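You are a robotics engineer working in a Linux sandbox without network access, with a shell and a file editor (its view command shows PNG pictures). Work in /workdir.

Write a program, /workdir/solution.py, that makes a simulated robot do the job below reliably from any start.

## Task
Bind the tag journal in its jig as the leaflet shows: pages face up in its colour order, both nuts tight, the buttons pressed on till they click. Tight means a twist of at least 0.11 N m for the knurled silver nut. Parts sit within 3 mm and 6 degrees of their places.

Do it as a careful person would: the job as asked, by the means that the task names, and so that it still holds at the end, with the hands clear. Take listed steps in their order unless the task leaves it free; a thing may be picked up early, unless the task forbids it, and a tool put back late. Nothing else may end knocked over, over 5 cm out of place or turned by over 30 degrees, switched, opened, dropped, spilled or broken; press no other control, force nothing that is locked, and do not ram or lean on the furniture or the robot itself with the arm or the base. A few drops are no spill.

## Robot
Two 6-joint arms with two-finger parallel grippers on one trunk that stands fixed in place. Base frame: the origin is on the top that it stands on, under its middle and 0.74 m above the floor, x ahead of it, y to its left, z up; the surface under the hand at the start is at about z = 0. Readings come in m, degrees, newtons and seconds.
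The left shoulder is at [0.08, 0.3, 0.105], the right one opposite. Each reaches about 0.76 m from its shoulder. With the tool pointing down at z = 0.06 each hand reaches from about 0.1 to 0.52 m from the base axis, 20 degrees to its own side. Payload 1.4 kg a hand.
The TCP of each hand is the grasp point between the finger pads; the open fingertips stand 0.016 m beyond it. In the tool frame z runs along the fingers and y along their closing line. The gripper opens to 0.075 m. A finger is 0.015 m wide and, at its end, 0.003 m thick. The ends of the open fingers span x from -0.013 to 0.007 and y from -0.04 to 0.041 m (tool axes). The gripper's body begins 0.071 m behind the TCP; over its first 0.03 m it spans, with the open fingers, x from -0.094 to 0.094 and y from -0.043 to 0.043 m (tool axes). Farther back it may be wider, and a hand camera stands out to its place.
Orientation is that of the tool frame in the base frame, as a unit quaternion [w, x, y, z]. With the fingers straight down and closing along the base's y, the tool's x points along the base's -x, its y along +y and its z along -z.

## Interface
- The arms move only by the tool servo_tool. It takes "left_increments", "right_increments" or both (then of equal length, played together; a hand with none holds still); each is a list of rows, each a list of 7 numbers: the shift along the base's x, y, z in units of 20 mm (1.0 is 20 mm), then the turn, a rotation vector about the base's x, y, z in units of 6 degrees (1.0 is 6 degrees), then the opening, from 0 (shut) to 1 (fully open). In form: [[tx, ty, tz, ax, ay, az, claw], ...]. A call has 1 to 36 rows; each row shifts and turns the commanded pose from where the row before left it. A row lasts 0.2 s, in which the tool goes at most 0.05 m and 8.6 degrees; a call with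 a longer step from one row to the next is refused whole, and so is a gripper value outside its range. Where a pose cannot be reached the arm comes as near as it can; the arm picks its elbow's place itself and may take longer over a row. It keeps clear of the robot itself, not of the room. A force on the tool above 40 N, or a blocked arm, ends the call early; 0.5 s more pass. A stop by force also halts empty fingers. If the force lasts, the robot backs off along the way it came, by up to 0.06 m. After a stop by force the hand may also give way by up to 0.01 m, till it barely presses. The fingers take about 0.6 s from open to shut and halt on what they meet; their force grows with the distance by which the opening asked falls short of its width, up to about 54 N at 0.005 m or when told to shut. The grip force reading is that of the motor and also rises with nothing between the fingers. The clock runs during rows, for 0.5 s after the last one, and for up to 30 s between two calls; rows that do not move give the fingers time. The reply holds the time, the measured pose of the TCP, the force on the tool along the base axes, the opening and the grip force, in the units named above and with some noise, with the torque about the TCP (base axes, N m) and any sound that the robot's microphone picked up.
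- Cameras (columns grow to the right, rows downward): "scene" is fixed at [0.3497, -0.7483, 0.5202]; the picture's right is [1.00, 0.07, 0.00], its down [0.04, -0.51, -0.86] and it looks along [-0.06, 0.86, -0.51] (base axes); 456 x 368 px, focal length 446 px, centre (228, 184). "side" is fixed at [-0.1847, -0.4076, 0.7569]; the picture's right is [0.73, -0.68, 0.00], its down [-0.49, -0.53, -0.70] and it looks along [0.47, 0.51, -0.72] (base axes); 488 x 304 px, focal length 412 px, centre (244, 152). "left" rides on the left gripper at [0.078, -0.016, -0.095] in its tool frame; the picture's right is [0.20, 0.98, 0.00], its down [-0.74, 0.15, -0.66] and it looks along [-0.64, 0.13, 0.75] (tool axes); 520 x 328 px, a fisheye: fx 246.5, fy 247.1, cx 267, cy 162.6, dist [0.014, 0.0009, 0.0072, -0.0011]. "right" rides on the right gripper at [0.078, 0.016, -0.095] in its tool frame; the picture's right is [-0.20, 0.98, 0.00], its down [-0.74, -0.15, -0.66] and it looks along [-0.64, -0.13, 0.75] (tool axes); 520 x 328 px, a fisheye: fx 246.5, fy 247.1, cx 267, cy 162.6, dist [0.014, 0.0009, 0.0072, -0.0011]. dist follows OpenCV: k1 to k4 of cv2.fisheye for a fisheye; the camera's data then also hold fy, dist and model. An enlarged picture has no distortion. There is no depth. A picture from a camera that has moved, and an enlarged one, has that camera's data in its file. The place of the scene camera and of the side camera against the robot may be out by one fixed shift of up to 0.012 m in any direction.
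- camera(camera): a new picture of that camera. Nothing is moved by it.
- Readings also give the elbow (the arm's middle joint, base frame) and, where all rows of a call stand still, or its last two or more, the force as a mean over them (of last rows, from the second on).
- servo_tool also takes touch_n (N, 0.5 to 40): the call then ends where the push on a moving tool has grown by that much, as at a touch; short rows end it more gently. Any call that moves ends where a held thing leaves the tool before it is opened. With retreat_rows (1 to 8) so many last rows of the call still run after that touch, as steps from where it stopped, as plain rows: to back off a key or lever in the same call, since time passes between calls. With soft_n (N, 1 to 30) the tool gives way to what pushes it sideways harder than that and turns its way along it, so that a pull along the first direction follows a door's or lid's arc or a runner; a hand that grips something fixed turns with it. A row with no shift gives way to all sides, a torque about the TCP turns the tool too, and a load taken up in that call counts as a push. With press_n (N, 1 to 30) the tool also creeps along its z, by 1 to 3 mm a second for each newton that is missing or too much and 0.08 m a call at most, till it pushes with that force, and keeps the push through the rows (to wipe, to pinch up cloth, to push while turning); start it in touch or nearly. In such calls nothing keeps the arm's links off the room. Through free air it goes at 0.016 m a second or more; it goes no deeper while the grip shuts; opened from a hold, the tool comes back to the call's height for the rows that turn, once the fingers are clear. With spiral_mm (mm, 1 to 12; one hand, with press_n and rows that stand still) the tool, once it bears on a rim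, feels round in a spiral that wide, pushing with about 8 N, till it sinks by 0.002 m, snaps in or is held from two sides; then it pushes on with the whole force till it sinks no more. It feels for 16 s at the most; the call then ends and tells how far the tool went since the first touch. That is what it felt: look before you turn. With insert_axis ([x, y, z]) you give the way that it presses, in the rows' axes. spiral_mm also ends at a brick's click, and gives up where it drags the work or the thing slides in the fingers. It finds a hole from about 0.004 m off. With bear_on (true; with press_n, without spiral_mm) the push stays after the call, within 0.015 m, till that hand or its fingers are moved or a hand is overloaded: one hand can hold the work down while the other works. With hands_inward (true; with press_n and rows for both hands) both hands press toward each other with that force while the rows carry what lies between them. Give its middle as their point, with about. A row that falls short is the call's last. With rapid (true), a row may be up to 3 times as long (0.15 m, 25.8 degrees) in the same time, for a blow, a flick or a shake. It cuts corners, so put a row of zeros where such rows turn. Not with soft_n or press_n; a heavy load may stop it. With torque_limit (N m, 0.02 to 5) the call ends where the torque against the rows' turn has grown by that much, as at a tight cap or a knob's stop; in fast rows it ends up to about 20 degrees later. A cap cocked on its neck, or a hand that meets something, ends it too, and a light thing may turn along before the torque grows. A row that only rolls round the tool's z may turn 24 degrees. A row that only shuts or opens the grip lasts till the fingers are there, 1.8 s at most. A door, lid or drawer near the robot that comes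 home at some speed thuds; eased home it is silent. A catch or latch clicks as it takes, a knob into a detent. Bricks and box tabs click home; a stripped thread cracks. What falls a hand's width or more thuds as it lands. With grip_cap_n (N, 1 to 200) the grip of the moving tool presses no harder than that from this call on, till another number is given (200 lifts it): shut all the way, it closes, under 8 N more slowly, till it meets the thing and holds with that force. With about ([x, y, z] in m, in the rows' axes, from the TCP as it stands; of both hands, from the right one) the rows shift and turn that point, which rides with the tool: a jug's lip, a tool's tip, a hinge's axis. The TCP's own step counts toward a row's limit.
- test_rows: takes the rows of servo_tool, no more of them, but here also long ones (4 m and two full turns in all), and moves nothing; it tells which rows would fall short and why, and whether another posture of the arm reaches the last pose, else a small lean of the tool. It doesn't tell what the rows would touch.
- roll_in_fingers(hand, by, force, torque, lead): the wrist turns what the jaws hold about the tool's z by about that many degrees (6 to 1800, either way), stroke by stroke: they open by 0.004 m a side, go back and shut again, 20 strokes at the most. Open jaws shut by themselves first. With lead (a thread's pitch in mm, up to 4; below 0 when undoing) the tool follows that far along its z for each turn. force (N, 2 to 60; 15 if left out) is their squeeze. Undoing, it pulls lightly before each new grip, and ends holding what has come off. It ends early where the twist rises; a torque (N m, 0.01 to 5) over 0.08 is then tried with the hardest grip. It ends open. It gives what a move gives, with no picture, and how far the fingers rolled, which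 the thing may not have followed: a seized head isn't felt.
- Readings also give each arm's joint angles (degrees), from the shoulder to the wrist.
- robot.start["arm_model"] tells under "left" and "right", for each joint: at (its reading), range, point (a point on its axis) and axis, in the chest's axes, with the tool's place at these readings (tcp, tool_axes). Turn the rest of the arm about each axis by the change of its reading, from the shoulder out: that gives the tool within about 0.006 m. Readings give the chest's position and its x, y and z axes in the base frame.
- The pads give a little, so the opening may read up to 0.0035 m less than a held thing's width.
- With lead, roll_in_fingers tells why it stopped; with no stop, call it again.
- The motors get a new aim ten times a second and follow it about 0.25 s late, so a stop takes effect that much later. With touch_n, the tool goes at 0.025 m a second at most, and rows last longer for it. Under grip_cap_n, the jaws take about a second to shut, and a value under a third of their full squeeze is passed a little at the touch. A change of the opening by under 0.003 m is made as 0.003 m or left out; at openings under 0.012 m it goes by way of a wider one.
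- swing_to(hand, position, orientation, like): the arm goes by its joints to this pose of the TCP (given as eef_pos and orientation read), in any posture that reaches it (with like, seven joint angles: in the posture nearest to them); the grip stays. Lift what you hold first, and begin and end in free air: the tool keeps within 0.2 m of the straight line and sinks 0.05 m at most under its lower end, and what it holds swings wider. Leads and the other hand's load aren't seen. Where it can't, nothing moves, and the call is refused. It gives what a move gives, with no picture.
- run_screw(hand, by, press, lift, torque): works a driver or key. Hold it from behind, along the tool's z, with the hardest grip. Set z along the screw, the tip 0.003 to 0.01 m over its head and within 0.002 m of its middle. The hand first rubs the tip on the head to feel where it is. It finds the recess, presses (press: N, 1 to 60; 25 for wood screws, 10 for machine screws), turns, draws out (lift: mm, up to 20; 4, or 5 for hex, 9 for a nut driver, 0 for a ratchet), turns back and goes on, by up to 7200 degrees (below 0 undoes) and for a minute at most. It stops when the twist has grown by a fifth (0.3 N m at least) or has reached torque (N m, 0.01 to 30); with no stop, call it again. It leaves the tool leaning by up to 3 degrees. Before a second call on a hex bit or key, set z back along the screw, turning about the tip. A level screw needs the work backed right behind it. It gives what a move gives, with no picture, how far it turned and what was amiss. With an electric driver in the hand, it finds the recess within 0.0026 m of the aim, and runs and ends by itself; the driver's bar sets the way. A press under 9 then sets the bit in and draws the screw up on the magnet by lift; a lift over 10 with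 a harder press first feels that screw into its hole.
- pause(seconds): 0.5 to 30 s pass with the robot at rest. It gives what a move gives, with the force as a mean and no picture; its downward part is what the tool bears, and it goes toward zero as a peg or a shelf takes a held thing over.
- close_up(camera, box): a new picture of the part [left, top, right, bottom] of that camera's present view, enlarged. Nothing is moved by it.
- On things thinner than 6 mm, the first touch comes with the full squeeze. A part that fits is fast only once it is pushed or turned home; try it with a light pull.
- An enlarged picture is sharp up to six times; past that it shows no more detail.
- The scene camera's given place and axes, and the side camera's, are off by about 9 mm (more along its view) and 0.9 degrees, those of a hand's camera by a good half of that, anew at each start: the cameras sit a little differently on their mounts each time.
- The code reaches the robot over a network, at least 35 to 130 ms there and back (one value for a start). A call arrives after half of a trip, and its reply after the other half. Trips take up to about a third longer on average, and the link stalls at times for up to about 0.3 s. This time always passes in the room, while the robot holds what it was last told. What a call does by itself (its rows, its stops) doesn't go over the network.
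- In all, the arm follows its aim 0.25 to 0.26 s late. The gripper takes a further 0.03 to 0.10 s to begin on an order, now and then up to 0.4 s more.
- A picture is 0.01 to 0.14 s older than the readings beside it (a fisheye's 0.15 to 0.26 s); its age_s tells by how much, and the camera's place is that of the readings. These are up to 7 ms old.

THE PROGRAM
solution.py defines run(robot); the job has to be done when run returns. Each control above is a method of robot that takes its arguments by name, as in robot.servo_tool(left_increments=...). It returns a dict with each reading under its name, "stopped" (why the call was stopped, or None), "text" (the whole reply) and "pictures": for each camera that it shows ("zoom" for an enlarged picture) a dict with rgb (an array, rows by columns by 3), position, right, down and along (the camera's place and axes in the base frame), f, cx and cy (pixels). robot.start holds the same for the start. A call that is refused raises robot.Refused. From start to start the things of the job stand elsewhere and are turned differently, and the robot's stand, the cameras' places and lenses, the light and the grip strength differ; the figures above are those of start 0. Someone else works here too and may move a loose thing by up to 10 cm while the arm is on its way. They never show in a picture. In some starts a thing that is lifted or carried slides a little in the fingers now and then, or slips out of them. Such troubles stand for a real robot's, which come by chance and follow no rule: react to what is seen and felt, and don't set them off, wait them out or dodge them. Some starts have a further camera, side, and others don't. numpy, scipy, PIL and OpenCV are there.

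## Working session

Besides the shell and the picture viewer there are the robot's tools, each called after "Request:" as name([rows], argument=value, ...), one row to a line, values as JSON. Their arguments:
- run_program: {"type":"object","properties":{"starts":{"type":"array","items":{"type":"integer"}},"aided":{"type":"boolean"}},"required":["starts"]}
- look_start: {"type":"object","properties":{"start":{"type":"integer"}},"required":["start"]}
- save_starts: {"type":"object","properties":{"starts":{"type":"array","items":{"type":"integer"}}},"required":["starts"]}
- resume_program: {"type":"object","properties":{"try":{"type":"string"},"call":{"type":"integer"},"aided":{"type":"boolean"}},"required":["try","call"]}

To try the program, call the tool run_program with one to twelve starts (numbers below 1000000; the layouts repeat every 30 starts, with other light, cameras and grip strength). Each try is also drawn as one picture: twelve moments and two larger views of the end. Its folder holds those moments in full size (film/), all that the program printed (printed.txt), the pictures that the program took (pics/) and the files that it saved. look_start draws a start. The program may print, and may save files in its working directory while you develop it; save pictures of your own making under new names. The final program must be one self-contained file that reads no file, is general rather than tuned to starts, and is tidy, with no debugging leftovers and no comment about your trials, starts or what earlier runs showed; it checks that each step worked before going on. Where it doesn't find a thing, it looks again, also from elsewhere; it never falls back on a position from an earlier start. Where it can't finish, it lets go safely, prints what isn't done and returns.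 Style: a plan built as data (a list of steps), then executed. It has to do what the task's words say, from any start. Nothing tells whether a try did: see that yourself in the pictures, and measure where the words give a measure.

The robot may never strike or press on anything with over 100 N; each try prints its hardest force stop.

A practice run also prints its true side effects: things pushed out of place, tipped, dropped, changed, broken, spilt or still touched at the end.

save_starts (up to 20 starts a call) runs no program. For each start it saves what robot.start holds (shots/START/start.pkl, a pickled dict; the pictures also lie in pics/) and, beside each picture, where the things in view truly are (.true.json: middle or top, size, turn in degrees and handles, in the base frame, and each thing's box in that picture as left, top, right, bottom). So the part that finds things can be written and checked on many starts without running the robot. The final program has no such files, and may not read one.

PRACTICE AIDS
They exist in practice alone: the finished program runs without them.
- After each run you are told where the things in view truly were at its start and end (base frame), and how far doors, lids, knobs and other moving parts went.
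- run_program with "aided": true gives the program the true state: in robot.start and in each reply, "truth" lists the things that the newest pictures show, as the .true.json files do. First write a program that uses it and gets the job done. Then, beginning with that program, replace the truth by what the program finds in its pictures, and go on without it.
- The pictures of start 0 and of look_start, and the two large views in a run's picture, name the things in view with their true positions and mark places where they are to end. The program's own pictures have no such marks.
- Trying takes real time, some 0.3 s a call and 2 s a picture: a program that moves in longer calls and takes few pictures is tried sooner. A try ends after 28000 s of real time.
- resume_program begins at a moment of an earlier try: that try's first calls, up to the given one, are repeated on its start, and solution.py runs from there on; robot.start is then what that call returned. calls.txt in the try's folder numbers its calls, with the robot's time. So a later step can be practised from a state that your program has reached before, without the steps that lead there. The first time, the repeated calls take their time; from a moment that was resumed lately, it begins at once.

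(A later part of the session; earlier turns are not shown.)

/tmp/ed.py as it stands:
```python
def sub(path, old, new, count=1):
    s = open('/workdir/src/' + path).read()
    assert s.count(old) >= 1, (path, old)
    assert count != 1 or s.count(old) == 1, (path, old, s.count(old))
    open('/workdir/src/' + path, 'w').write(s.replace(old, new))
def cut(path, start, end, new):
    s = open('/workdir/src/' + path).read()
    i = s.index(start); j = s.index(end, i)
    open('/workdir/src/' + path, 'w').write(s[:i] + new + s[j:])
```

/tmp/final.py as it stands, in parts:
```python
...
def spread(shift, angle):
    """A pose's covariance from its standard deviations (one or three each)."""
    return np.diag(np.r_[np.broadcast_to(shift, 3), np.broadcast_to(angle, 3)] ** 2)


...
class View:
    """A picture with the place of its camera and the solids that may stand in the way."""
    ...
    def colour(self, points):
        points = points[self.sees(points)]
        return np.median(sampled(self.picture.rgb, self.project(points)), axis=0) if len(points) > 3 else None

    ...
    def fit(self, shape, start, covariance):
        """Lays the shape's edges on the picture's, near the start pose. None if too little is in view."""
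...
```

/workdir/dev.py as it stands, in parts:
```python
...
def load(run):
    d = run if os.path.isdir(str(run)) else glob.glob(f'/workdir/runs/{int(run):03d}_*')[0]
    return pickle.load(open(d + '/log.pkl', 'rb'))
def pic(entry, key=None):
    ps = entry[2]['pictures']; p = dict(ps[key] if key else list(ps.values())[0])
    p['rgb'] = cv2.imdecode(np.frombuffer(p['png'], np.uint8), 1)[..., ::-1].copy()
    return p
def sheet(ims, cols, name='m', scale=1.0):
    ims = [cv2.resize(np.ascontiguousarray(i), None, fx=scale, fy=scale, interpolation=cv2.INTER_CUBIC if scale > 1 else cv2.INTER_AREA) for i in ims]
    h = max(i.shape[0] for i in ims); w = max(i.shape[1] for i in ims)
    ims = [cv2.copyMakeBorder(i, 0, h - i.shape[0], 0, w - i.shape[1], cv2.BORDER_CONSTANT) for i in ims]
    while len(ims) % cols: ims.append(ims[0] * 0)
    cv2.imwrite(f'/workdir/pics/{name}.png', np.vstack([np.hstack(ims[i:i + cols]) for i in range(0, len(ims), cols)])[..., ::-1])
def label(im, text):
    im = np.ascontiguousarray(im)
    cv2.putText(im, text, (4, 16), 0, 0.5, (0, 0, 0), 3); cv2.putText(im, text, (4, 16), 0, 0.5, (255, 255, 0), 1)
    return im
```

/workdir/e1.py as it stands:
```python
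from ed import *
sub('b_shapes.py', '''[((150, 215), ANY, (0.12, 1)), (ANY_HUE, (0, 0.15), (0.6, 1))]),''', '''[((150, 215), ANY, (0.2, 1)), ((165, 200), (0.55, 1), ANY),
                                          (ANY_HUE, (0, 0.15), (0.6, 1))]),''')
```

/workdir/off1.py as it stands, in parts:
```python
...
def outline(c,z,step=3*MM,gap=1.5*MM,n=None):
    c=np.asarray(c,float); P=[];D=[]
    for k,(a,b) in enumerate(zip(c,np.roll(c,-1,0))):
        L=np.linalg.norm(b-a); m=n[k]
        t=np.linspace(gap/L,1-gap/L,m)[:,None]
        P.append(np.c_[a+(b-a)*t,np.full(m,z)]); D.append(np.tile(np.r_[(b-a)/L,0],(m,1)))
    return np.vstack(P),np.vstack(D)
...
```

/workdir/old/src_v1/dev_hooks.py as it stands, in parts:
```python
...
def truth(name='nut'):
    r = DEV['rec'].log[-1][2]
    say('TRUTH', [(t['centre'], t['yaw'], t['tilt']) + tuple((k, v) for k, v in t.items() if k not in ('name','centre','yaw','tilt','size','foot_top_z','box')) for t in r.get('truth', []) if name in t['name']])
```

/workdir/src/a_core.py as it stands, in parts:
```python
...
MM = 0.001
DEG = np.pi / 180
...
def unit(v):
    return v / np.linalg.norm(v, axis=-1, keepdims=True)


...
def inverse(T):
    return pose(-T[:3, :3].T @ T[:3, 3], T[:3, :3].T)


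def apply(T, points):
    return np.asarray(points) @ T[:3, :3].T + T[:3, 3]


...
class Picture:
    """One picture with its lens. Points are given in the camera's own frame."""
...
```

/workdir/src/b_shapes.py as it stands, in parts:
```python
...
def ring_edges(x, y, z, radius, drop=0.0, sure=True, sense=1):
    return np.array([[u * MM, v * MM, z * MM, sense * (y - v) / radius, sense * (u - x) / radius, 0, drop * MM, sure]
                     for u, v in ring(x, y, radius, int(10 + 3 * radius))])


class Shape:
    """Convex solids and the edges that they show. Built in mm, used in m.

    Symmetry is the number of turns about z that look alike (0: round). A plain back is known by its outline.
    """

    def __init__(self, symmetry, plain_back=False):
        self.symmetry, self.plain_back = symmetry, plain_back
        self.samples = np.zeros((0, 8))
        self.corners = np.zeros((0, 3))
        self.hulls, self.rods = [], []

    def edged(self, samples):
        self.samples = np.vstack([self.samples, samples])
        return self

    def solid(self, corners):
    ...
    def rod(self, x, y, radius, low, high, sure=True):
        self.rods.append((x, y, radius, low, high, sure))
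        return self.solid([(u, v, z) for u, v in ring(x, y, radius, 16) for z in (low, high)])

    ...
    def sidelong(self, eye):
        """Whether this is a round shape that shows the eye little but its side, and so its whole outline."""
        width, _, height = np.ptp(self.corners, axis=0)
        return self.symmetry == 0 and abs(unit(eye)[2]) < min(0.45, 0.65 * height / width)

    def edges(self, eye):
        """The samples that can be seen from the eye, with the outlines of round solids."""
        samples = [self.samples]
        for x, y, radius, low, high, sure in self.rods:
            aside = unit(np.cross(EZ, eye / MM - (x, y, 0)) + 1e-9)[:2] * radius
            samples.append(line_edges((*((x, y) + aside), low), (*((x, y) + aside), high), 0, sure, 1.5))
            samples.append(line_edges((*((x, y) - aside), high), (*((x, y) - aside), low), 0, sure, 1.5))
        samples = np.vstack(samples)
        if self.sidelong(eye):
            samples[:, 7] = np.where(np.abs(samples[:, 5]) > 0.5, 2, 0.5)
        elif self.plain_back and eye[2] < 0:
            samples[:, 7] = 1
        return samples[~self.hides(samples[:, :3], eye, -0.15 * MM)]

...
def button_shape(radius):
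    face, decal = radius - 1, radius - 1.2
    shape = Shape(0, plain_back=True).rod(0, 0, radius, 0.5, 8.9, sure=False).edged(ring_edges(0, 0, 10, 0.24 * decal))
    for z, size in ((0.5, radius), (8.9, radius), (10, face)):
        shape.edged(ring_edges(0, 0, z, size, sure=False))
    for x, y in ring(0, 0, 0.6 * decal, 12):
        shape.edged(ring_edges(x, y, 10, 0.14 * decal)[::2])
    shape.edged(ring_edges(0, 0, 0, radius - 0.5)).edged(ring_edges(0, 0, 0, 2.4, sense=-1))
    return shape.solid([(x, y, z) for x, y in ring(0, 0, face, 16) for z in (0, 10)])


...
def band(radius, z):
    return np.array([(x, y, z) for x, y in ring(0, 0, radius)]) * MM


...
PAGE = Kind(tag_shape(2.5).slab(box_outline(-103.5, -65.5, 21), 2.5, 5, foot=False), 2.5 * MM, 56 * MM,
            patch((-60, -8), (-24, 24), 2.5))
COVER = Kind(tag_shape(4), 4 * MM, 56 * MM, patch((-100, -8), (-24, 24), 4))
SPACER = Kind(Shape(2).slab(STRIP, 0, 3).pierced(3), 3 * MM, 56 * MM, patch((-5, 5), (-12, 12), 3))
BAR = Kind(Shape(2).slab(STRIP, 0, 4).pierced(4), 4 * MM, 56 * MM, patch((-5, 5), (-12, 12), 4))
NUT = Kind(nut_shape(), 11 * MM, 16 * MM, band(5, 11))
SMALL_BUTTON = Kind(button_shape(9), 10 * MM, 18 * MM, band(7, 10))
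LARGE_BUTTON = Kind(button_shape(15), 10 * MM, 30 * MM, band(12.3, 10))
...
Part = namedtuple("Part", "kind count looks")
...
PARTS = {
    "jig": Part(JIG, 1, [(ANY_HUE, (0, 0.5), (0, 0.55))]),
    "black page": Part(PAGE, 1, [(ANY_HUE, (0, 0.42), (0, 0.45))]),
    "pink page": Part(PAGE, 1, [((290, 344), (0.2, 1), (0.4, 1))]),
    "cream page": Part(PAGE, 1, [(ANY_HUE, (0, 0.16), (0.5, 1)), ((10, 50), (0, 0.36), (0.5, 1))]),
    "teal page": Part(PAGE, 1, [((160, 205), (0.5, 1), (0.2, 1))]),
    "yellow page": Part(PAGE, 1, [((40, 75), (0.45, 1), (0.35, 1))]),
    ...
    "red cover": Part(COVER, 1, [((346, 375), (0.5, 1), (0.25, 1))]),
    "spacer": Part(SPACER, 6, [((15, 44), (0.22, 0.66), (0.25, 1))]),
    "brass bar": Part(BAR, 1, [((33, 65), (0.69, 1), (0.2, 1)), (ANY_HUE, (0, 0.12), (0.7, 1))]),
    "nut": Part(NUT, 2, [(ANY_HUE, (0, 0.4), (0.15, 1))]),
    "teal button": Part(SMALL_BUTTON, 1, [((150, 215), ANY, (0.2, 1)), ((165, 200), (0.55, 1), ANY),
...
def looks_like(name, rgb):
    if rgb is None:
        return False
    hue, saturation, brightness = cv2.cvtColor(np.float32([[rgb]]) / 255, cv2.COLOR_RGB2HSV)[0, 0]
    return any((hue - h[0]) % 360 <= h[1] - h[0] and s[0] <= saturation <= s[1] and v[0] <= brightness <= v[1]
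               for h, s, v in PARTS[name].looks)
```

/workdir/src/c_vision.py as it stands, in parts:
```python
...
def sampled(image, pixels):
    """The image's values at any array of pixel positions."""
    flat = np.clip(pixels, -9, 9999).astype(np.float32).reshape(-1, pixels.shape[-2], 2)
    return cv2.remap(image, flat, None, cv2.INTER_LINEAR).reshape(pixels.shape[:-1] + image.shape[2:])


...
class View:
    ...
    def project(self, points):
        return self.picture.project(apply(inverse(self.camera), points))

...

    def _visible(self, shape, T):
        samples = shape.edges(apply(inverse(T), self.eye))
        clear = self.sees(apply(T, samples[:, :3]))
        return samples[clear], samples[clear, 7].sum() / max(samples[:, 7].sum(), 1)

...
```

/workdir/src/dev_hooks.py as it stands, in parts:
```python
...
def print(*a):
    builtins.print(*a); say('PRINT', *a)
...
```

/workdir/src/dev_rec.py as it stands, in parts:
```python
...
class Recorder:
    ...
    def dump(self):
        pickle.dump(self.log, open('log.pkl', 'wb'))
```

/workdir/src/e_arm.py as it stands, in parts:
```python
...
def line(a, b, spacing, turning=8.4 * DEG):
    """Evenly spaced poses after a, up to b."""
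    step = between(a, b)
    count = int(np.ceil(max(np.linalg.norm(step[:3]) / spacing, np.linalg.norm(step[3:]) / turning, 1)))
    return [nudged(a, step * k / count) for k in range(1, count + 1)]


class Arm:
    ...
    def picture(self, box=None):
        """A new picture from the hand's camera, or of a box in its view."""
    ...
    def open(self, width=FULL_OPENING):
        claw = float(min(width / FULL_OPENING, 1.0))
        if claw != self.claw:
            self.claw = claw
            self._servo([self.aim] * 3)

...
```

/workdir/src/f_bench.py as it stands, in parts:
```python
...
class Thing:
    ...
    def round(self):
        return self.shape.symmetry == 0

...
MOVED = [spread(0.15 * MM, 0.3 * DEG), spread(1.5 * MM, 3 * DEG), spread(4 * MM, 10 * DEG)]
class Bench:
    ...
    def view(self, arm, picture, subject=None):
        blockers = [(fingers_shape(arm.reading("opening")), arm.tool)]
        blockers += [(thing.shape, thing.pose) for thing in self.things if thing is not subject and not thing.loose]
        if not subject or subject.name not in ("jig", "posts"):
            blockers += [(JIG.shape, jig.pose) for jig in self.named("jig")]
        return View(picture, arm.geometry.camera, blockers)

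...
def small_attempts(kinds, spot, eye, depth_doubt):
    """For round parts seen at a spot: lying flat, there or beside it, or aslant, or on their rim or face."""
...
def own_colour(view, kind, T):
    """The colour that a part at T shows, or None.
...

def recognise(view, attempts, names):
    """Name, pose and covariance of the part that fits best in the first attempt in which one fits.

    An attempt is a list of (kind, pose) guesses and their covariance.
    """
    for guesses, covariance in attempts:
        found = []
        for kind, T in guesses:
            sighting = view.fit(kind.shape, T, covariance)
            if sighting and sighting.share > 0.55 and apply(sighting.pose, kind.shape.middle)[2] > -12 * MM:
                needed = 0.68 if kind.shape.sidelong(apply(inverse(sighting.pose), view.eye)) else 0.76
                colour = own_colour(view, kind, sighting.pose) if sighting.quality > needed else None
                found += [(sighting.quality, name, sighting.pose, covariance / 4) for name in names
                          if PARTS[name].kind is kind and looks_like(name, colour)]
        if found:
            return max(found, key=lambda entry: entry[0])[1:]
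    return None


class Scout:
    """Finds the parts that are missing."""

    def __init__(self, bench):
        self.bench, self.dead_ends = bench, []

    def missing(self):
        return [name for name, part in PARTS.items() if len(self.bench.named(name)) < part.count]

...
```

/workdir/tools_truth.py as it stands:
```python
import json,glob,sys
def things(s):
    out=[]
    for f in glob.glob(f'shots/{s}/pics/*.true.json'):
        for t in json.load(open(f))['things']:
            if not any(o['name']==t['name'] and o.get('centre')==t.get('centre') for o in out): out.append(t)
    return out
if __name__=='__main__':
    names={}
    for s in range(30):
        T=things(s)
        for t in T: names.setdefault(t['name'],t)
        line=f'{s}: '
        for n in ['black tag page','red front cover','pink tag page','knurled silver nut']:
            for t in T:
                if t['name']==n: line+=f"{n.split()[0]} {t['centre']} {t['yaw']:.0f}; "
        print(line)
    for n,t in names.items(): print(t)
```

View /workdir/pics/m.png

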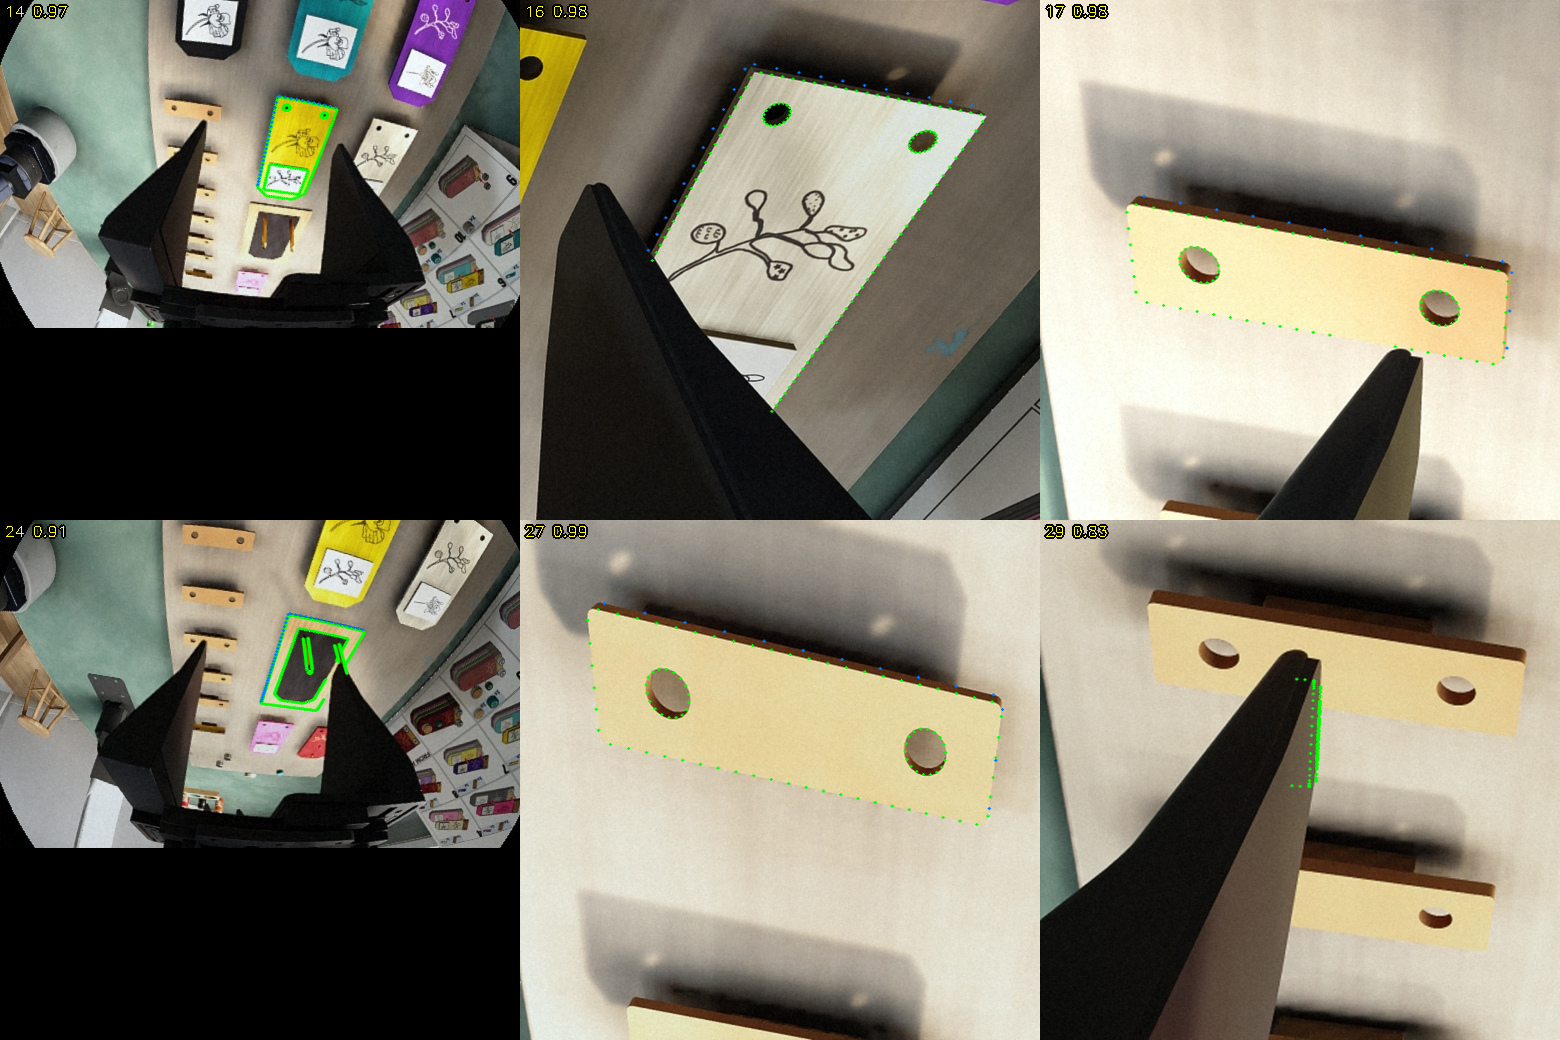

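```bash
cd /workdir && cat > off43.py <<'E'
# colour dataset of flat parts from identify zooms
from lib import *
out=[]
KEY={'spacer':SPACER,'brass':BAR,'red front':COVER,' tag':PAGE}
for d in sorted(glob.glob('runs/02[78]_*'))+sys.argv[1:]:
    if not os.path.exists(d+'/log.pkl'): continue
    L=load(d); truth={}
    for e in L[:140]:
        for t in e[2].get('truth',[]) or []: truth.setdefault((t['name'],tuple(np.round(np.array(t['centre'])[:2]/.03))),t)
    n=0
    for i,e in enumerate(L[:140]):
        if 'guess' not in e[2] or max([x['q'] for x in e[2].get('notes',[])]+[0])<.85: continue
        T=e[2]['guess']; v=None
        for t in truth.values():
            for k,kind in KEY.items():
                if k in t['name'] and 'back' not in t['name'] and np.linalg.norm(apply(T,kind.shape.middle)[:2]-np.array(t['centre'])[:2])<.024:
                    v=View(Picture(pic(e)),e[2]['camera'],[]); s=v.fit(kind.shape,T,spread(np.array([3,3,7])*MM,3*DEG))
                    if s and s.quality>.7:
                        c=v.colour(apply(s.pose,kind.face)); out.append((d,i,t['name'],c,s.quality,s.share)); n+=1
                    break
            if v: break
pickle.dump(out,open('colours2.pkl','wb'))
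import collections
G=collections.defaultdict(list)
for d,i,name,c,q,sh in out: G[name].append((d[5:],i,cv2.cvtColor(np.float32([[c]])/255,cv2.COLOR_RGB2HSV)[0,0],c,q))
for name,l in G.items():
    H=np.array([x[2] for x in l]); 
    if 'red' in name: H[:,0]=(H[:,0]+180)%360+180
    print(name,len(l),'h',H[:,0].min().round(),H[:,0].max().round(),'s',H[:,1].min().round(2),H[:,1].max().round(2),'v',H[:,2].min().round(2),H[:,2].max().round(2))
    mine=[n for n in PARTS if n.split()[0] in name][0]
    for x in l:
        if not looks_like(mine,x[3]): print('     miss',x[0],x[1],np.round(x[2],2).tolist(),x[3])
E
python3 off43.py 2>&1 | cut -c1-200
```

```text
purple tag page 19 h 265.0 279.0 s 0.67 0.79 v 0.35 0.87
yellow tag page 23 h 47.0 63.0 s 0.7 0.97 v 0.46 1.0
teal tag page 23 h 177.0 187.0 s 0.8 0.89 v 0.27 0.86
black tag page 21 h 0.0 330.0 s 0.0 0.27 v 0.07 0.22
cream tag page 22 h 32.0 103.0 s 0.06 0.22 v 0.71 0.99
brown spacer strip 164 h 28.0 68.0 s 0.13 0.64 v 0.52 1.0
     miss 027_start53 29 [50.83000183105469, 0.2800000011920929, 1.0] [254. 243. 182.]
     miss 027_start53 30 [46.029998779296875, 0.30000001192092896, 0.9399999976158142] [240. 223. 167.]
     miss 028_start70 17 [47.13999938964844, 0.2800000011920929, 0.9900000095367432] [252. 237. 182.]
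     miss 028_start70 27 [45.83000183105469, 0.3100000023841858, 0.8999999761581421] [229. 212. 157.]
     miss 028_start70 34 [65.29000091552734, 0.15000000596046448, 0.9100000262260437] [229. 232. 198.]
     miss 028_start70 57 [49.09000015258789, 0.25999999046325684, 0.8299999833106995] [212. 202. 157.]
     miss 028_start70 61 [45.630001068115234, 0.3100000023841858, 0.8999999761581421] [230. 213. 159.]
     miss 028_start70 66 [56.7599983215332, 0.17000000178813934, 0.8799999952316284] [224. 222. 187.]
     miss 028_start70 67 [61.709999084472656, 0.15000000596046448, 0.8899999856948853] [226. 227. 192.]
     miss 028_start70 101 [46.7599983215332, 0.27000001072883606, 0.9800000190734863] [251. 236. 183.]
     miss 028_start70 105 [51.43000030517578, 0.20999999344348907, 0.8999999761581421] [230. 223. 181.]
     miss 028_start70 106 [67.73999786376953, 0.12999999523162842, 0.9200000166893005] [230. 234. 203.]
     miss 028_start76 66 [45.7599983215332, 0.25999999046325684, 0.8899999856948853] [226. 212. 167.]
     miss 028_start80 24 [58.81999969482422, 0.20000000298023224, 1.0] [255. 254. 204.]
     miss 028_start80 40 [46.150001525878906, 0.3199999928474426, 0.9399999976158142] [240. 222. 162.]
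     miss 028_start80 48 [48.4900016784668, 0.28999999165534973, 0.9800000190734863] [249. 235. 176.]
     miss 028_start80 49 [44.31999969482422, 0.3700000047683716, 0.9399999976158142] [240. 217. 152.]
     miss 028_start80 58 [57.86000061035156, 0.2199999988079071, 1.0] [254. 252. 198.]
     miss 028_start80 80 [47.099998474121094, 0.3700000047683716, 1.0] [254. 234. 161.]
     miss 028_start80 86 [52.130001068115234, 0.25, 0.949999988079071] [242. 234. 181.]
     miss 028_start80 89 [51.939998626708984, 0.25999999046325684, 1.0] [255. 246. 188.]
pink tag page 28 h 286.0 336.0 s 0.16 0.7 v 0.69 1.0
     miss 028_start70 45 [288.6499938964844, 0.1599999964237213, 0.8899999856948853] [221. 191. 228.]
     miss 028_start70 47 [286.1499938964844, 0.1599999964237213, 0.9599999785423279] [237. 207. 246.]
red front cover 28 h 354.0 361.0 s 0.61 0.79 v 0.46 0.95
brass binding bar 39 h 0.0 196.0 s 0.0 0.86 v 0.17 1.0
     miss 027_start32 35 [52.0, 0.49000000953674316, 0.9599999785423279] [246. 230. 126.]
     miss 027_start33 48 [65.16999816894531, 0.23000000417232513, 0.9800000190734863] [246. 251. 193.]
     miss 027_start49 27 [31.030000686645508, 0.6700000166893005, 0.17000000178813934] [43. 29. 14.]
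     miss 027_start53 43 [78.33000183105469, 0.15000000596046448, 0.9300000071525574] [227. 238. 202.]
     miss 027_start53 58 [50.91999816894531, 0.6100000143051147, 0.9800000190734863] [249. 226.  97.]
     miss 027_start53 82 [54.369998931884766, 0.550000011920929, 0.9100000262260437] [232. 220. 104.]
     miss 028_start70 49 [58.779998779296875, 0.4399999976158142, 0.8799999952316284] [225. 223. 127.]
     miss 028_start70 68 [55.560001373291016, 0.47999998927116394, 0.8700000047683716] [223. 215. 115.]
     miss 028_start70 93 [53.7599983215332, 0.5299999713897705, 0.9200000166893005] [234. 221. 109.]
     miss 028_start70 102 [65.0, 0.3100000023841858, 0.9200000166893005] [229. 235. 163.]
     miss 028_start71 34 [57.709999084472656, 0.4099999964237213, 1.0] [255. 251. 150.]
     miss 028_start72 44 [55.83000183105469, 0.44999998807907104, 1.0] [254. 246. 139.]
     miss 028_start76 71 [51.630001068115234, 0.6100000143051147, 0.8399999737739563] [213. 195.  84.]
     miss 028_start77 51 [50.77000045776367, 0.6100000143051147, 1.0] [254. 230.  98.]
     miss 028_start77 61 [60.0, 0.5299999713897705, 1.0] [254. 254. 119.]
     miss 028_start80 39 [55.220001220703125, 0.5400000214576721, 1.0] [254. 243. 116.]
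```

```bash
cd /workdir && cat > /tmp/sc.py <<'E'
import pickle,cv2,numpy as np
D=pickle.load(open('colours2.pkl','rb'))
im=np.full((620,900,3),255,np.uint8)
def P(h,s): return int((h-15)*12),int(600-s*600)
for h in range(20,90,5): cv2.line(im,P(h,0),P(h,1),(220,220,220)); cv2.putText(im,str(h),P(h,-.025),0,.4,(0,0,0))
for s in np.arange(0,1,.1): cv2.line(im,P(15,s),P(90,s),(220,220,220)); cv2.putText(im,f'{s:.1f}',P(15,s),0,.4,(0,0,0))
for d,i,name,c,q,sh in D:
    h,s,v=cv2.cvtColor(np.float32([[c]])/255,cv2.COLOR_RGB2HSV)[0,0]
    col={'brown':(0,0,255),'brass':(255,0,0),'cream':(0,160,0),'yello':(0,200,200)}.get(name[:5])
    if col: cv2.circle(im,P(np.clip(h,16,89),s),4,col,-1 if v>.8 else 1)
cv2.imwrite('pics/m.png',im)
E
python3 /tmp/sc.py
```

```text
(no output)
```

View /workdir/pics/m.png

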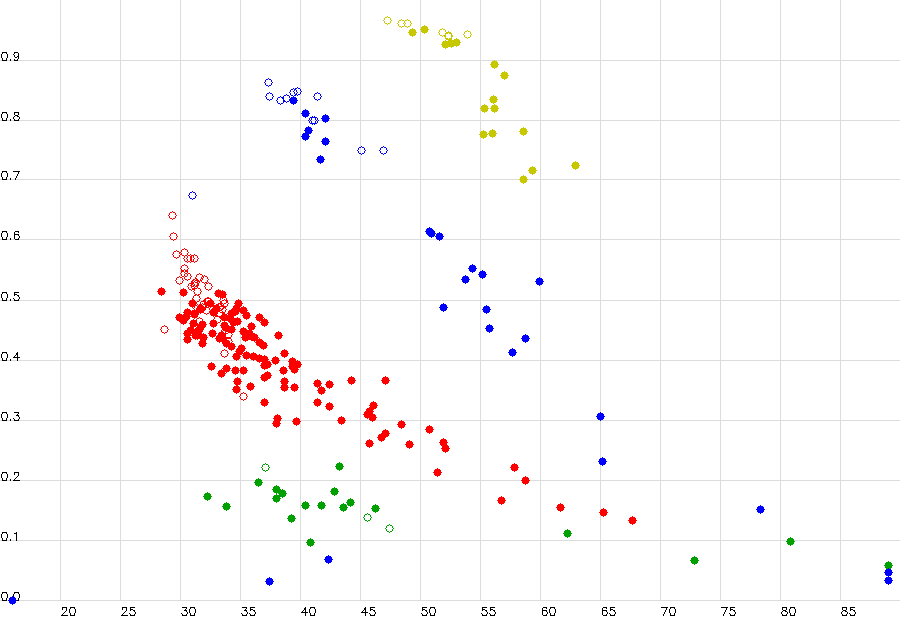

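```bash
cd /workdir && python3 - <<'E'
from ed import *
cut('b_shapes.py','    "pink page": Part(PAGE','    "teal page"','''    "pink page": Part(PAGE, 1, [((290, 344), (0.2, 1), (0.4, 1)), ((275, 344), (0.12, 0.35), (0.8, 1))]),
    "cream page": Part(PAGE, 1, [((10, 60), (0, 0.36), (0.5, 1)), ((0, 250), (0, 0.16), (0.5, 1))]),
''')
cut('b_shapes.py','    "spacer": Part(SPACER','    "nut": Part','''    "spacer": Part(SPACER, 6, [((15, 44), (0.24, 0.65), (0.25, 1)), ((44, 55), (0.2, 0.38), (0.7, 1))]),
    "brass bar": Part(BAR, 1, [((33, 50), (0.67, 0.92), (0.2, 1)), ((47, 68), (0.41, 0.69), (0.6, 1))]),
''')
E
grep -n "Part(" -A0 src/b_shapes.py; cat ed.py; ./tr.py 028:80 120..175 -w 170 | grep -v "wide" | head -70
```

```text
227:    "jig": Part(JIG, 1, [(ANY_HUE, (0, 0.5), (0, 0.55))]),
228:    "black page": Part(PAGE, 1, [(ANY_HUE, (0, 0.42), (0, 0.45))]),
229:    "pink page": Part(PAGE, 1, [((290, 344), (0.2, 1), (0.4, 1)), ((275, 344), (0.12, 0.35), (0.8, 1))]),
230:    "cream page": Part(PAGE, 1, [((10, 60), (0, 0.36), (0.5, 1)), ((0, 250), (0, 0.16), (0.5, 1))]),
231:    "teal page": Part(PAGE, 1, [((160, 205), (0.5, 1), (0.2, 1))]),
232:    "yellow page": Part(PAGE, 1, [((40, 75), (0.45, 1), (0.35, 1))]),
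233:    "purple page": Part(PAGE, 1, [((245, 288), (0.45, 1), (0.15, 1))]),
234:    "red cover": Part(COVER, 1, [((346, 375), (0.5, 1), (0.25, 1))]),
235:    "spacer": Part(SPACER, 6, [((15, 44), (0.24, 0.65), (0.25, 1)), ((44, 55), (0.2, 0.38), (0.7, 1))]),
236:    "brass bar": Part(BAR, 1, [((33, 50), (0.67, 0.92), (0.2, 1)), ((47, 68), (0.41, 0.69), (0.6, 1))]),
237:    "nut": Part(NUT, 2, [(ANY_HUE, (0, 0.4), (0.15, 1))]),
238:    "teal button": Part(SMALL_BUTTON, 1, [((150, 215), ANY, (0.2, 1)), ((165, 200), (0.55, 1), ANY),
--
240:    "cream button": Part(LARGE_BUTTON, 1, [(ANY_HUE, (0, 0.4), (0.5, 1))]),
def sub(path, old, new, count=1):
    s = open('/workdir/src/' + path).read()
    assert s.count(old) >= 1, (path, old)
    assert count != 1 or s.count(old) == 1, (path, old, s.count(old))
    open('/workdir/src/' + path, 'w').write(s.replace(old, new))
def cut(path, start, end, new):
    s = open('/workdir/src/' + path).read()
    i = s.index(start); j = s.index(end, i)
    open('/workdir/src/' + path, 'w').write(s[:i] + new + s[j:])
[120] servo l 14 tool [79.5 160.0 119.3] lag [-0.6 0.0 -0.6] F [0 0 0] Mz -0.04 op 74.9 0.1
[122] servo l 30 tool [240.4 519.7 120.6] lag [0.6 -0.4 0.5] F [-2 -3 -1] Mz 0.04 op 74.9 0.1
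[124] servo l 19 tool [80.2 521.6 119.7] lag [0.3 1.6 -0.2] F [2 2 1] Mz 0.06 op 74.9 0.0
[126] servo l 32 tool [81.5 519.4 120.9] lag [1.5 -0.6 0.8] F [1 -3 -2] Mz -0.01 op 74.9 0.1
[127] STATE 127 (1, 'find the parts')
[127] STEP fetch nut
[127] WAY nut [164.6 -497.4 10.9] [-3.6 -1.5 56.9] right cost 9 z [3.6 1.5 -56.9] x [0.9 0.4] op 34 
[128] servo r 12 tool [162.1 -497.8 80.4] lag [-0.7 0.3 1.2] F [-1 0 2] Mz -0.01 op 74.9 0.1
[129] servo r 3 tool [162.9 -497.5 80.4] lag [0.4 0.5 0.6] F [-1 0 0] Mz 0.03 op 33.9 0.1
[131] obs r nut True q97 sh1.00 chi1 [-1.2 -1.6 -2.5 0.3 0.6 0.2] at [164.1 -498.2 3.6] T[0,-4,-3] y49 t0
[132] servo r 9 tool [162.4 -499.1 43.0] lag [0.5 0.1 0.5] F [1 0 2] Mz 0.0 op 33.9 0.0
[133] obs r nut True q96 sh1.00 chi3 [-1.3 -0.5 -0.7 -0.2 -0.1 0.2] at [163.5 -498.3 3.5] T[1,-4,-3] y49 t0
[134] servo r 12 tool [162.8 -499.4 25.1] lag [1.5 -0.1 0.7] F [0 -1 1] Mz 0.03 op 33.9 0.1
[135] obs r nut True q97 sh1.00 chi2 [-0.8 0.1 -2.0 -1.3 0.3 -0.1] at [162.1 -498.8 0.2] L T[2,-3,0] y49 t0
[136] servo r 8 tool [161.6 -499.1 19.1] lag [1.3 0.5 -0.0] F [1 1 2] Mz 0.01 op 33.9 0.1
[137] servo r 5 200 tool [160.5 -499.8 19.1] lag [-0.4 -0.6 -0.0] F [1 0 3] Mz 0.02 op 13.8 58.0
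[138] servo r 7 tool [160.7 -500.6 45.4] lag [0.2 -0.7 -1.7] F [1 0 -3] Mz -0.01 op 13.8 58.1
[139] obs r nut True q95 sh0.76 chi2 [-1.5 -1.7 -1.1 0.5 -1.5 -0.0] at [-0.9 0.8 19.1] T[3,-3,0] y47 t0
[139] FETCHED nut 6.341610910996165 4
[140] servo r 34 tool [248.2 -90.6 50.4] lag [-0.9 -0.6 1.7] F [0 0 2] Mz 0.04 op 13.8 58.1
[141] obs r nut True q97 sh0.75 chi0 [0.3 -0.3 -0.5 0.8 0.7 -0.0] at [-1.1 0.8 19.2] T[1,-4,0] y159 t3
[142] servo r 5 tool [247.0 -91.3 38.6] lag [-2.0 -1.2 4.4] F [3 -1 17] Mz 0.02 op 13.8 58.1
[143] servo r 10 tool [245.5 -92.5 34.8] lag [-3.5 -2.5 5.6] F [4 -6 26] Mz 0.09 op 13.8 57.5
[144] servo r 3 tool [247.3 -91.0 39.0] lag [0.1 0.1 7.1] F [0 0 2] Mz -0.02 op 25.0 0.0
[145] servo r 8 tool [249.5 -88.1 58.0] lag [2.2 3.2 -5.9] F [0 -1 -3] Mz 0.04 op 25.0 0.0
[146] obs r nut False q45/35/41 sh1.00 chi19/11/6 [4.6 -1.3 4.2 3.5 6.7 -0.0] at [246.5 -92.6 15.6] T[11,-11,-5] y-158 t90
[147] servo r 9 tool [249.3 -88.1 94.8] lag [-0.0 0.1 -3.2] F [1 0 -2] Mz 0.0 op 25.0 0.1
[148] servo r 3 tool [250.1 -88.2 95.1] lag [0.8 -0.1 -1.2] F [-1 -1 -2] Mz -0.02 op 74.9 0.0
[150] identify None [347.6 -65.3 50.5] [0.29, 0.23, 0.22] 
[151] identify None [338.6 -244.0 13.4] [0.85, 0.83, 0.74] 
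[152] identify None [486.7 -71.8 47.8] [0.95, 0.95, 0.95] 
[153] identify None [360.5 -218.5 49.1] [1.0, 0.98, 0.98] 
[154] obs r spacer False q47 sh1.00 chi4 [0.6 2.1 -0.8 1.4 -4.1 -6.1] at [231.0 -123.8 29.0] T[2,-19,-11] y-90 t0
[154] identify spacer [231.8 -130.6 31.5] [0.92, 0.92, 0.9] T[2,-19,-11] y-90 t0
[155] obs r nut True q75 sh1.00 chi0 [-0.6 1.1 2.0 0.7 0.9 0.4] at [256.1 -99.2 11.8] T[0,0,4] y-158 t90
[155] identify nut [258.8 -102.1 6.5] [0.79, 0.77, 0.75] T[0,0,4] y-158 t90
[155] STEP fetch nut
[155] WAY nut [222.3 -509.7 11.8] [0.1 -1.4 57.0] right cost 8 z [-0.1 1.4 -57.0] x [-0.1 1.0] op 34 
[157] servo r 41 tool [223.8 -511.7 80.2] lag [1.0 -0.7 0.0] F [0 0 2] Mz 0.0 op 74.9 0.1
[158] servo r 3 tool [223.7 -511.6 79.2] lag [0.3 -0.2 -1.0] F [1 0 1] Mz -0.04 op 33.9 0.0
[160] obs r nut True q96 sh1.00 chi0 [-0.0 0.6 0.9 -0.0 -1.2 0.0] at [222.2 -509.3 6.8] T[4,-2,3] y147 t0
[161] servo r 8 tool [222.5 -511.0 45.5] lag [0.2 -0.2 0.3] F [0 1 2] Mz 0.0 op 33.9 0.0
[162] obs r nut True q98 sh1.00 chi0 [-0.1 0.4 0.5 0.4 -0.6 0.1] at [222.2 -508.5 8.9] L T[4,-2,1] y147 t0
[163] servo r 11 tool [222.8 -509.1 29.3] lag [0.4 0.8 -0.6] F [0 0 2] Mz -0.06 op 33.9 0.1
[164] obs r nut True q94 sh1.00 chi4 [0.4 0.5 -0.4 1.1 0.5 -0.0] at [222.5 -508.5 8.8] L T[4,-3,1] y147 t0
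[165] servo r 5 tool [222.9 -509.2 27.1] lag [0.4 0.6 -0.7] F [-1 1 1] Mz -0.01 op 33.9 0.0
[166] servo r 5 200 tool [223.0 -509.3 26.8] lag [0.2 0.2 -0.6] F [-1 1 0] Mz 0.02 op 14.7 58.1
[167] servo r 7 tool [222.7 -508.6 52.1] lag [-0.3 0.6 -2.7] F [0 0 -3] Mz 0.02 op 14.7 58.3
[168] obs r nut True q97 sh0.83 chi1 [1.1 0.1 -0.0 0.8 0.5 -0.0] at [0.4 0.7 18.1] T[4,-2,1] y148 t0
[168] FETCHED nut 4.78063185227544 1
[170] servo r 55 tool [150.4 -2.2 39.9] lag [0.4 -1.4 1.8] F [0 0 2] Mz 0.03 op 14.7 57.7
[171] obs r nut True q100 sh0.83 chi0 [0.0 0.2 0.2 0.3 0.2 0.0] at [0.4 0.8 18.0] T[-1,-3,1] y-142 t2
[172] servo r 5 tool [151.7 -2.3 24.0] lag [1.4 -1.5 0.3] F [-1 -2 1] Mz -0.02 op 14.7 58.2
[173] servo r 8 tool [150.6 -2.2 19.1] lag [0.3 -1.4 0.4] F [0 -1 2] Mz 0.04 op 14.7 58.2
[174] servo r 3 tool [150.8 -1.8 17.9] lag [0.3 -0.3 -1.0] F [2 2 0] Mz -0.01 op 25.6 0.1
[175] servo r 7 tool [151.1 -1.8 41.6] lag [0.3 0.1 -1.3] F [0 0 -2] Mz -0.01 op 25.6 0.1
```

```bash
cd /workdir && ./show.py 028:80 149 152 153 154 -c 4 -best; sed -n 1,40p show.py
```

```text
#!/usr/bin/env python
# show.py RUN idx... [-c cols] [-s scale] [-raw]: pictures of a recorded run with the fits drawn on
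from dev import *
a=sys.argv[1:]; opt=lambda k,d:(float(a[a.index(k)+1]) if k in a else d)
run=a[0] if os.path.isdir(a[0]) else (glob.glob(f"runs/{int(a[0].split(':')[0]):03d}_start{a[0].split(':')[1]}") if ':' in a[0] else glob.glob(f'runs/{int(a[0]):03d}_*'))[0]
L=load(run); k=opt('-s',1); ims=[]
for t in a[1:]:
    if t.startswith('-'): break
    lo,hi=(map(int,t.split('..')) if '..' in t else (int(t),int(t)))
    for i in range(lo,min(hi+1,len(L))):
        if not L[i][2]['pictures']: continue
        im=cv2.resize(pic(L[i])['rgb'],None,fx=k,fy=k,interpolation=cv2.INTER_CUBIC if k>1 else cv2.INTER_AREA); N=[n for n in L[i][2].get('notes',[]) if 'px' in n]
        if '-best' in a and N: N=[max(N,key=lambda n:n['q'])]
        if '-raw' not in a:
            for n in N:
                for (x,y),s in zip((n['px'].astype(float)+.5)*k-.5,n['sure']): cv2.circle(im,(int(x*8),int(y*8)),7,((0,255,0) if n['q']>.7 else (255,0,0)) if s else (0,120,255),-1,cv2.LINE_AA,3)
        ims.append(label(im,f"{i} "+' '.join(f"{n['q']:.2f}" for n in N[:6])))
sheet(ims,int(min(opt('-c',3),len(ims))))
```

View /workdir/pics/m.png

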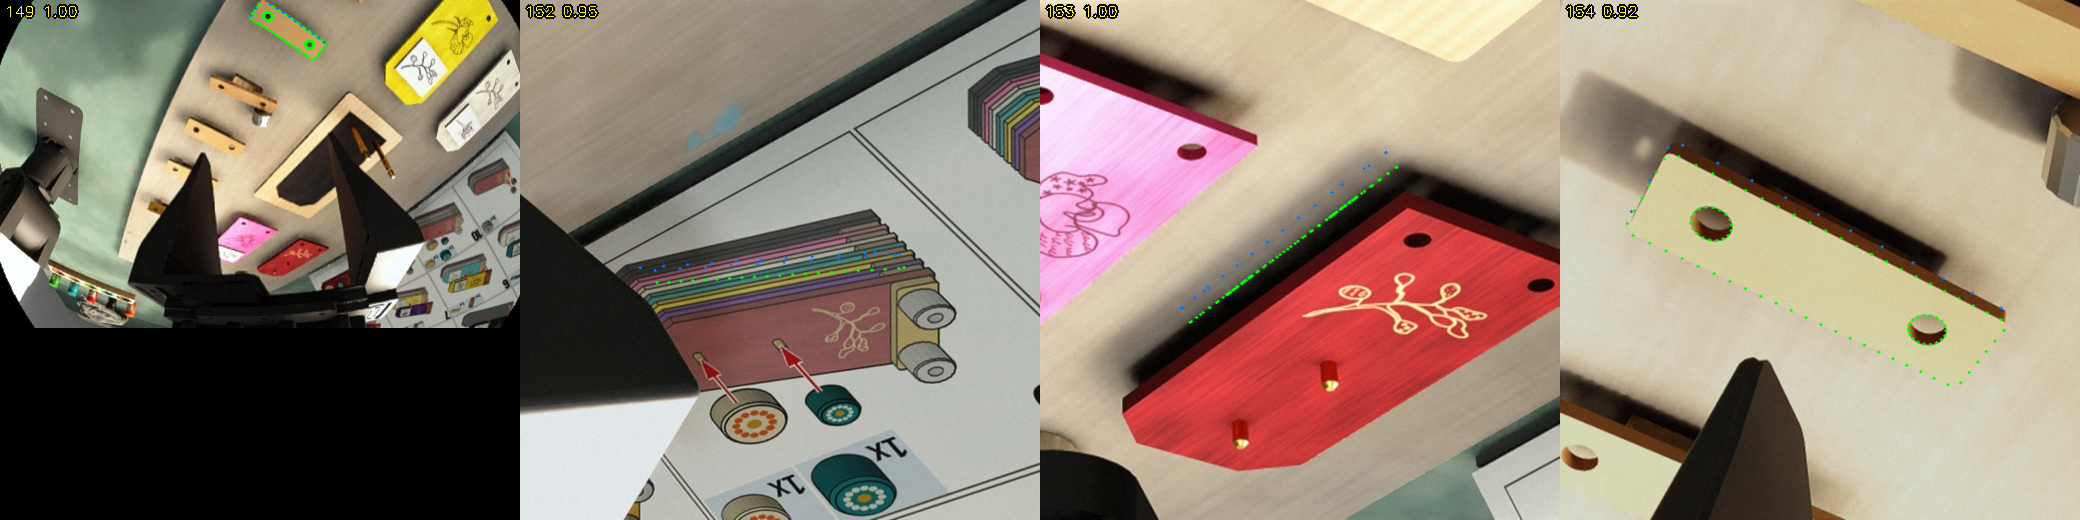

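```bash
cd /workdir && python3 - <<'E'
from ed import *
sub('b_shapes.py','''    Symmetry is the number of turns about z that look alike (0: round). A plain back is known by its outline.
    """

    def __init__(self, symmetry, plain_back=False):
        self.symmetry, self.plain_back = symmetry, plain_back
''','''    Symmetry is the number of turns about z that look alike (0: round). A shape with a decal, given as
    points on it, is known by that, or by its outline where the decal does not show.
    """

    def __init__(self, symmetry, decal=None):
        self.symmetry, self.decal = symmetry, decal
''')
sub('b_shapes.py','''    def edges(self, eye):''','''    def edges(self, eye, glaring):''')
sub('b_shapes.py','''        elif self.plain_back and eye[2] < 0:
            samples[:, 7] = 1
''','''        elif self.decal is not None and eye[2] < 0:
            samples[:, 7] = 1
        elif glaring:
            samples[:, 7] = 1 - samples[:, 7]
''')
sub('b_shapes.py','''    shape = Shape(0, plain_back=True).rod(0, 0, radius, 0.5, 8.9, sure=False).edged(ring_edges(0, 0, 10, 0.24 * decal))
''','''    shape = Shape(0, np.vstack([band(share * decal, 10) for share in (0.1, 0.35, 0.6)]))
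    shape.rod(0, 0, radius, 0.5, 8.9, sure=False).edged(ring_edges(0, 0, 10, 0.24 * decal))
''')
sub('c_vision.py','''    def _visible(self, shape, T):
        samples = shape.edges(apply(inverse(T), self.eye))
''','''    def _glares(self, points):
        dark, bright = np.percentile(sampled(self.picture.rgb, self.project(points)), (10, 90), axis=0)
        return dark.min() > 150 and (bright - dark).max() < 24

    def _visible(self, shape, T):
        glaring = shape.decal is not None and self._glares(apply(T, shape.decal))
        samples = shape.edges(apply(inverse(T), self.eye), glaring)
''')
E
cat > off44.py <<'E'
# all zooms in which a button was sought near its true place: quality, glare contrast
from lib import *
ims=[]
for d in sorted(glob.glob('runs/028_*')):
    L=load(d); tr=open(d+'/trace.txt').read()
    import re
    for name in ('teal button','cream button'):
        m=re.search(r'identify '+name+r' \[(\S+) +(\S+)',tr)
        c=np.array([float(m[1]),float(m[2])])*MM if m else np.array([.467,-.443]); kind=PARTS[name].kind; n=0
        for i,e in enumerate(L[:900]):
            if 'guess' in e[2] and np.linalg.norm(e[2]['guess'][:2,3]-c)<.012 and n<5:
                n+=1; v=View(Picture(pic(e)),e[2]['camera'],[]); T=e[2]['guess']
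                r=recognise(v,small_attempts([NUT,SMALL_BUTTON,LARGE_BUTTON],apply(T,kind.shape.middle),v.eye,.03),['nut','teal button','cream button']); im=v.picture.rgb.copy(); txt=f'{d[-2:]}:{i}'
                if r:
                    k=PARTS[r[0]].kind; sm=v._visible(k.shape,r[1])[0]
                    for u in v.project(apply(r[1],sm[sm[:,7]>0,:3])): cv2.circle(im,tuple(map(int,u)),1,(255,0,0),-1)
                    px=sampled(v.picture.rgb,v.project(apply(r[1],kind.shape.decal))); a,b=np.percentile(px,(10,90),axis=0)
                    txt+=f' {r[0][:4]} q{v.fit(k.shape,r[1],MOVED[0]).quality:.2f} c{(b-a).max():.0f} z{r[1][2,2]:.1f}'
                ims.append(label(cv2.resize(im[90:-90,90:-90],(250,250),interpolation=cv2.INTER_AREA),txt))
sheet(ims,7)
E
python3 off44.py
```

```text
(no output)
```

View /workdir/pics/m.png

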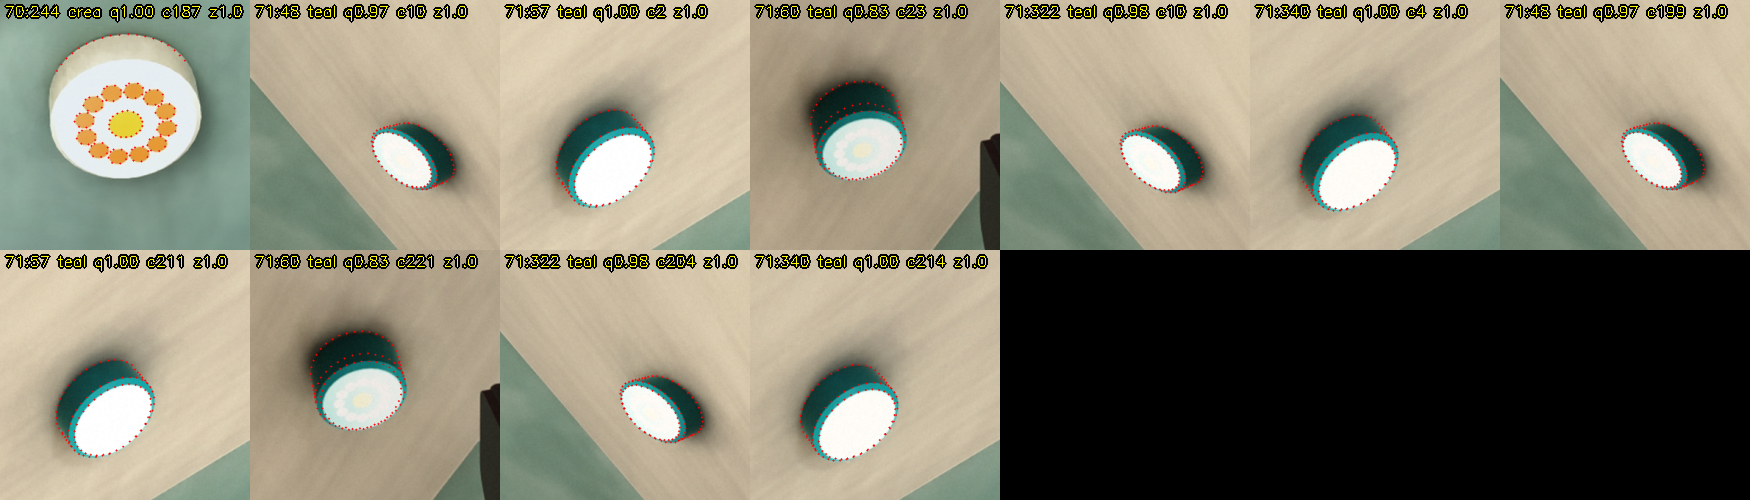

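```bash
cd /workdir && python3 - <<'E'
s=open('off44.py').read()
s=s.replace(r"r' \[(\S+) +(\S+)'",r"r' \[ *(\S+) +(\S+)'").replace("n<5","n<3")
open('off44.py','w').write(s)
from ed import *
sub('c_vision.py','(bright - dark).max() < 24','(bright - dark).max() < 35')
cut('f_bench.py','def recognise(','class Scout','''def convincing(view, kind, sighting):
    """Whether enough of the kind's edges are matched. Seen edge on, a flat part matches any straight line."""
    shape, eye = kind.shape, apply(inverse(sighting.pose), view.eye)
    if sighting.share < 0.55 or apply(sighting.pose, shape.middle)[2] < -12 * MM:
        return False
    if shape.symmetry == 0:
        return sighting.quality > (0.68 if shape.sidelong(eye) else 0.76)
    return abs(unit(eye - shape.middle)[2]) > 0.3 and sighting.quality > (0.76 if shape.symmetry == 1 else 0.81)


def recognise(view, attempts, names):
    """Name, pose and covariance of the part that fits best in the first attempt in which one fits.

    An attempt is a list of (kind, pose) guesses and their covariance.
    """
    for guesses, covariance in attempts:
        found = []
        for kind, T in guesses:
            sighting = view.fit(kind.shape, T, covariance)
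            if sighting and convincing(view, kind, sighting):
                colour = own_colour(view, kind, sighting.pose)
                found += [(sighting.quality, name, sighting.pose, covariance / 4) for name in names
                          if PARTS[name].kind is kind and looks_like(name, colour)]
        if found:
            return max(found, key=lambda entry: entry[0])[1:]
    return None


''')
E
python3 off44.py
```

```text
(no output)
```

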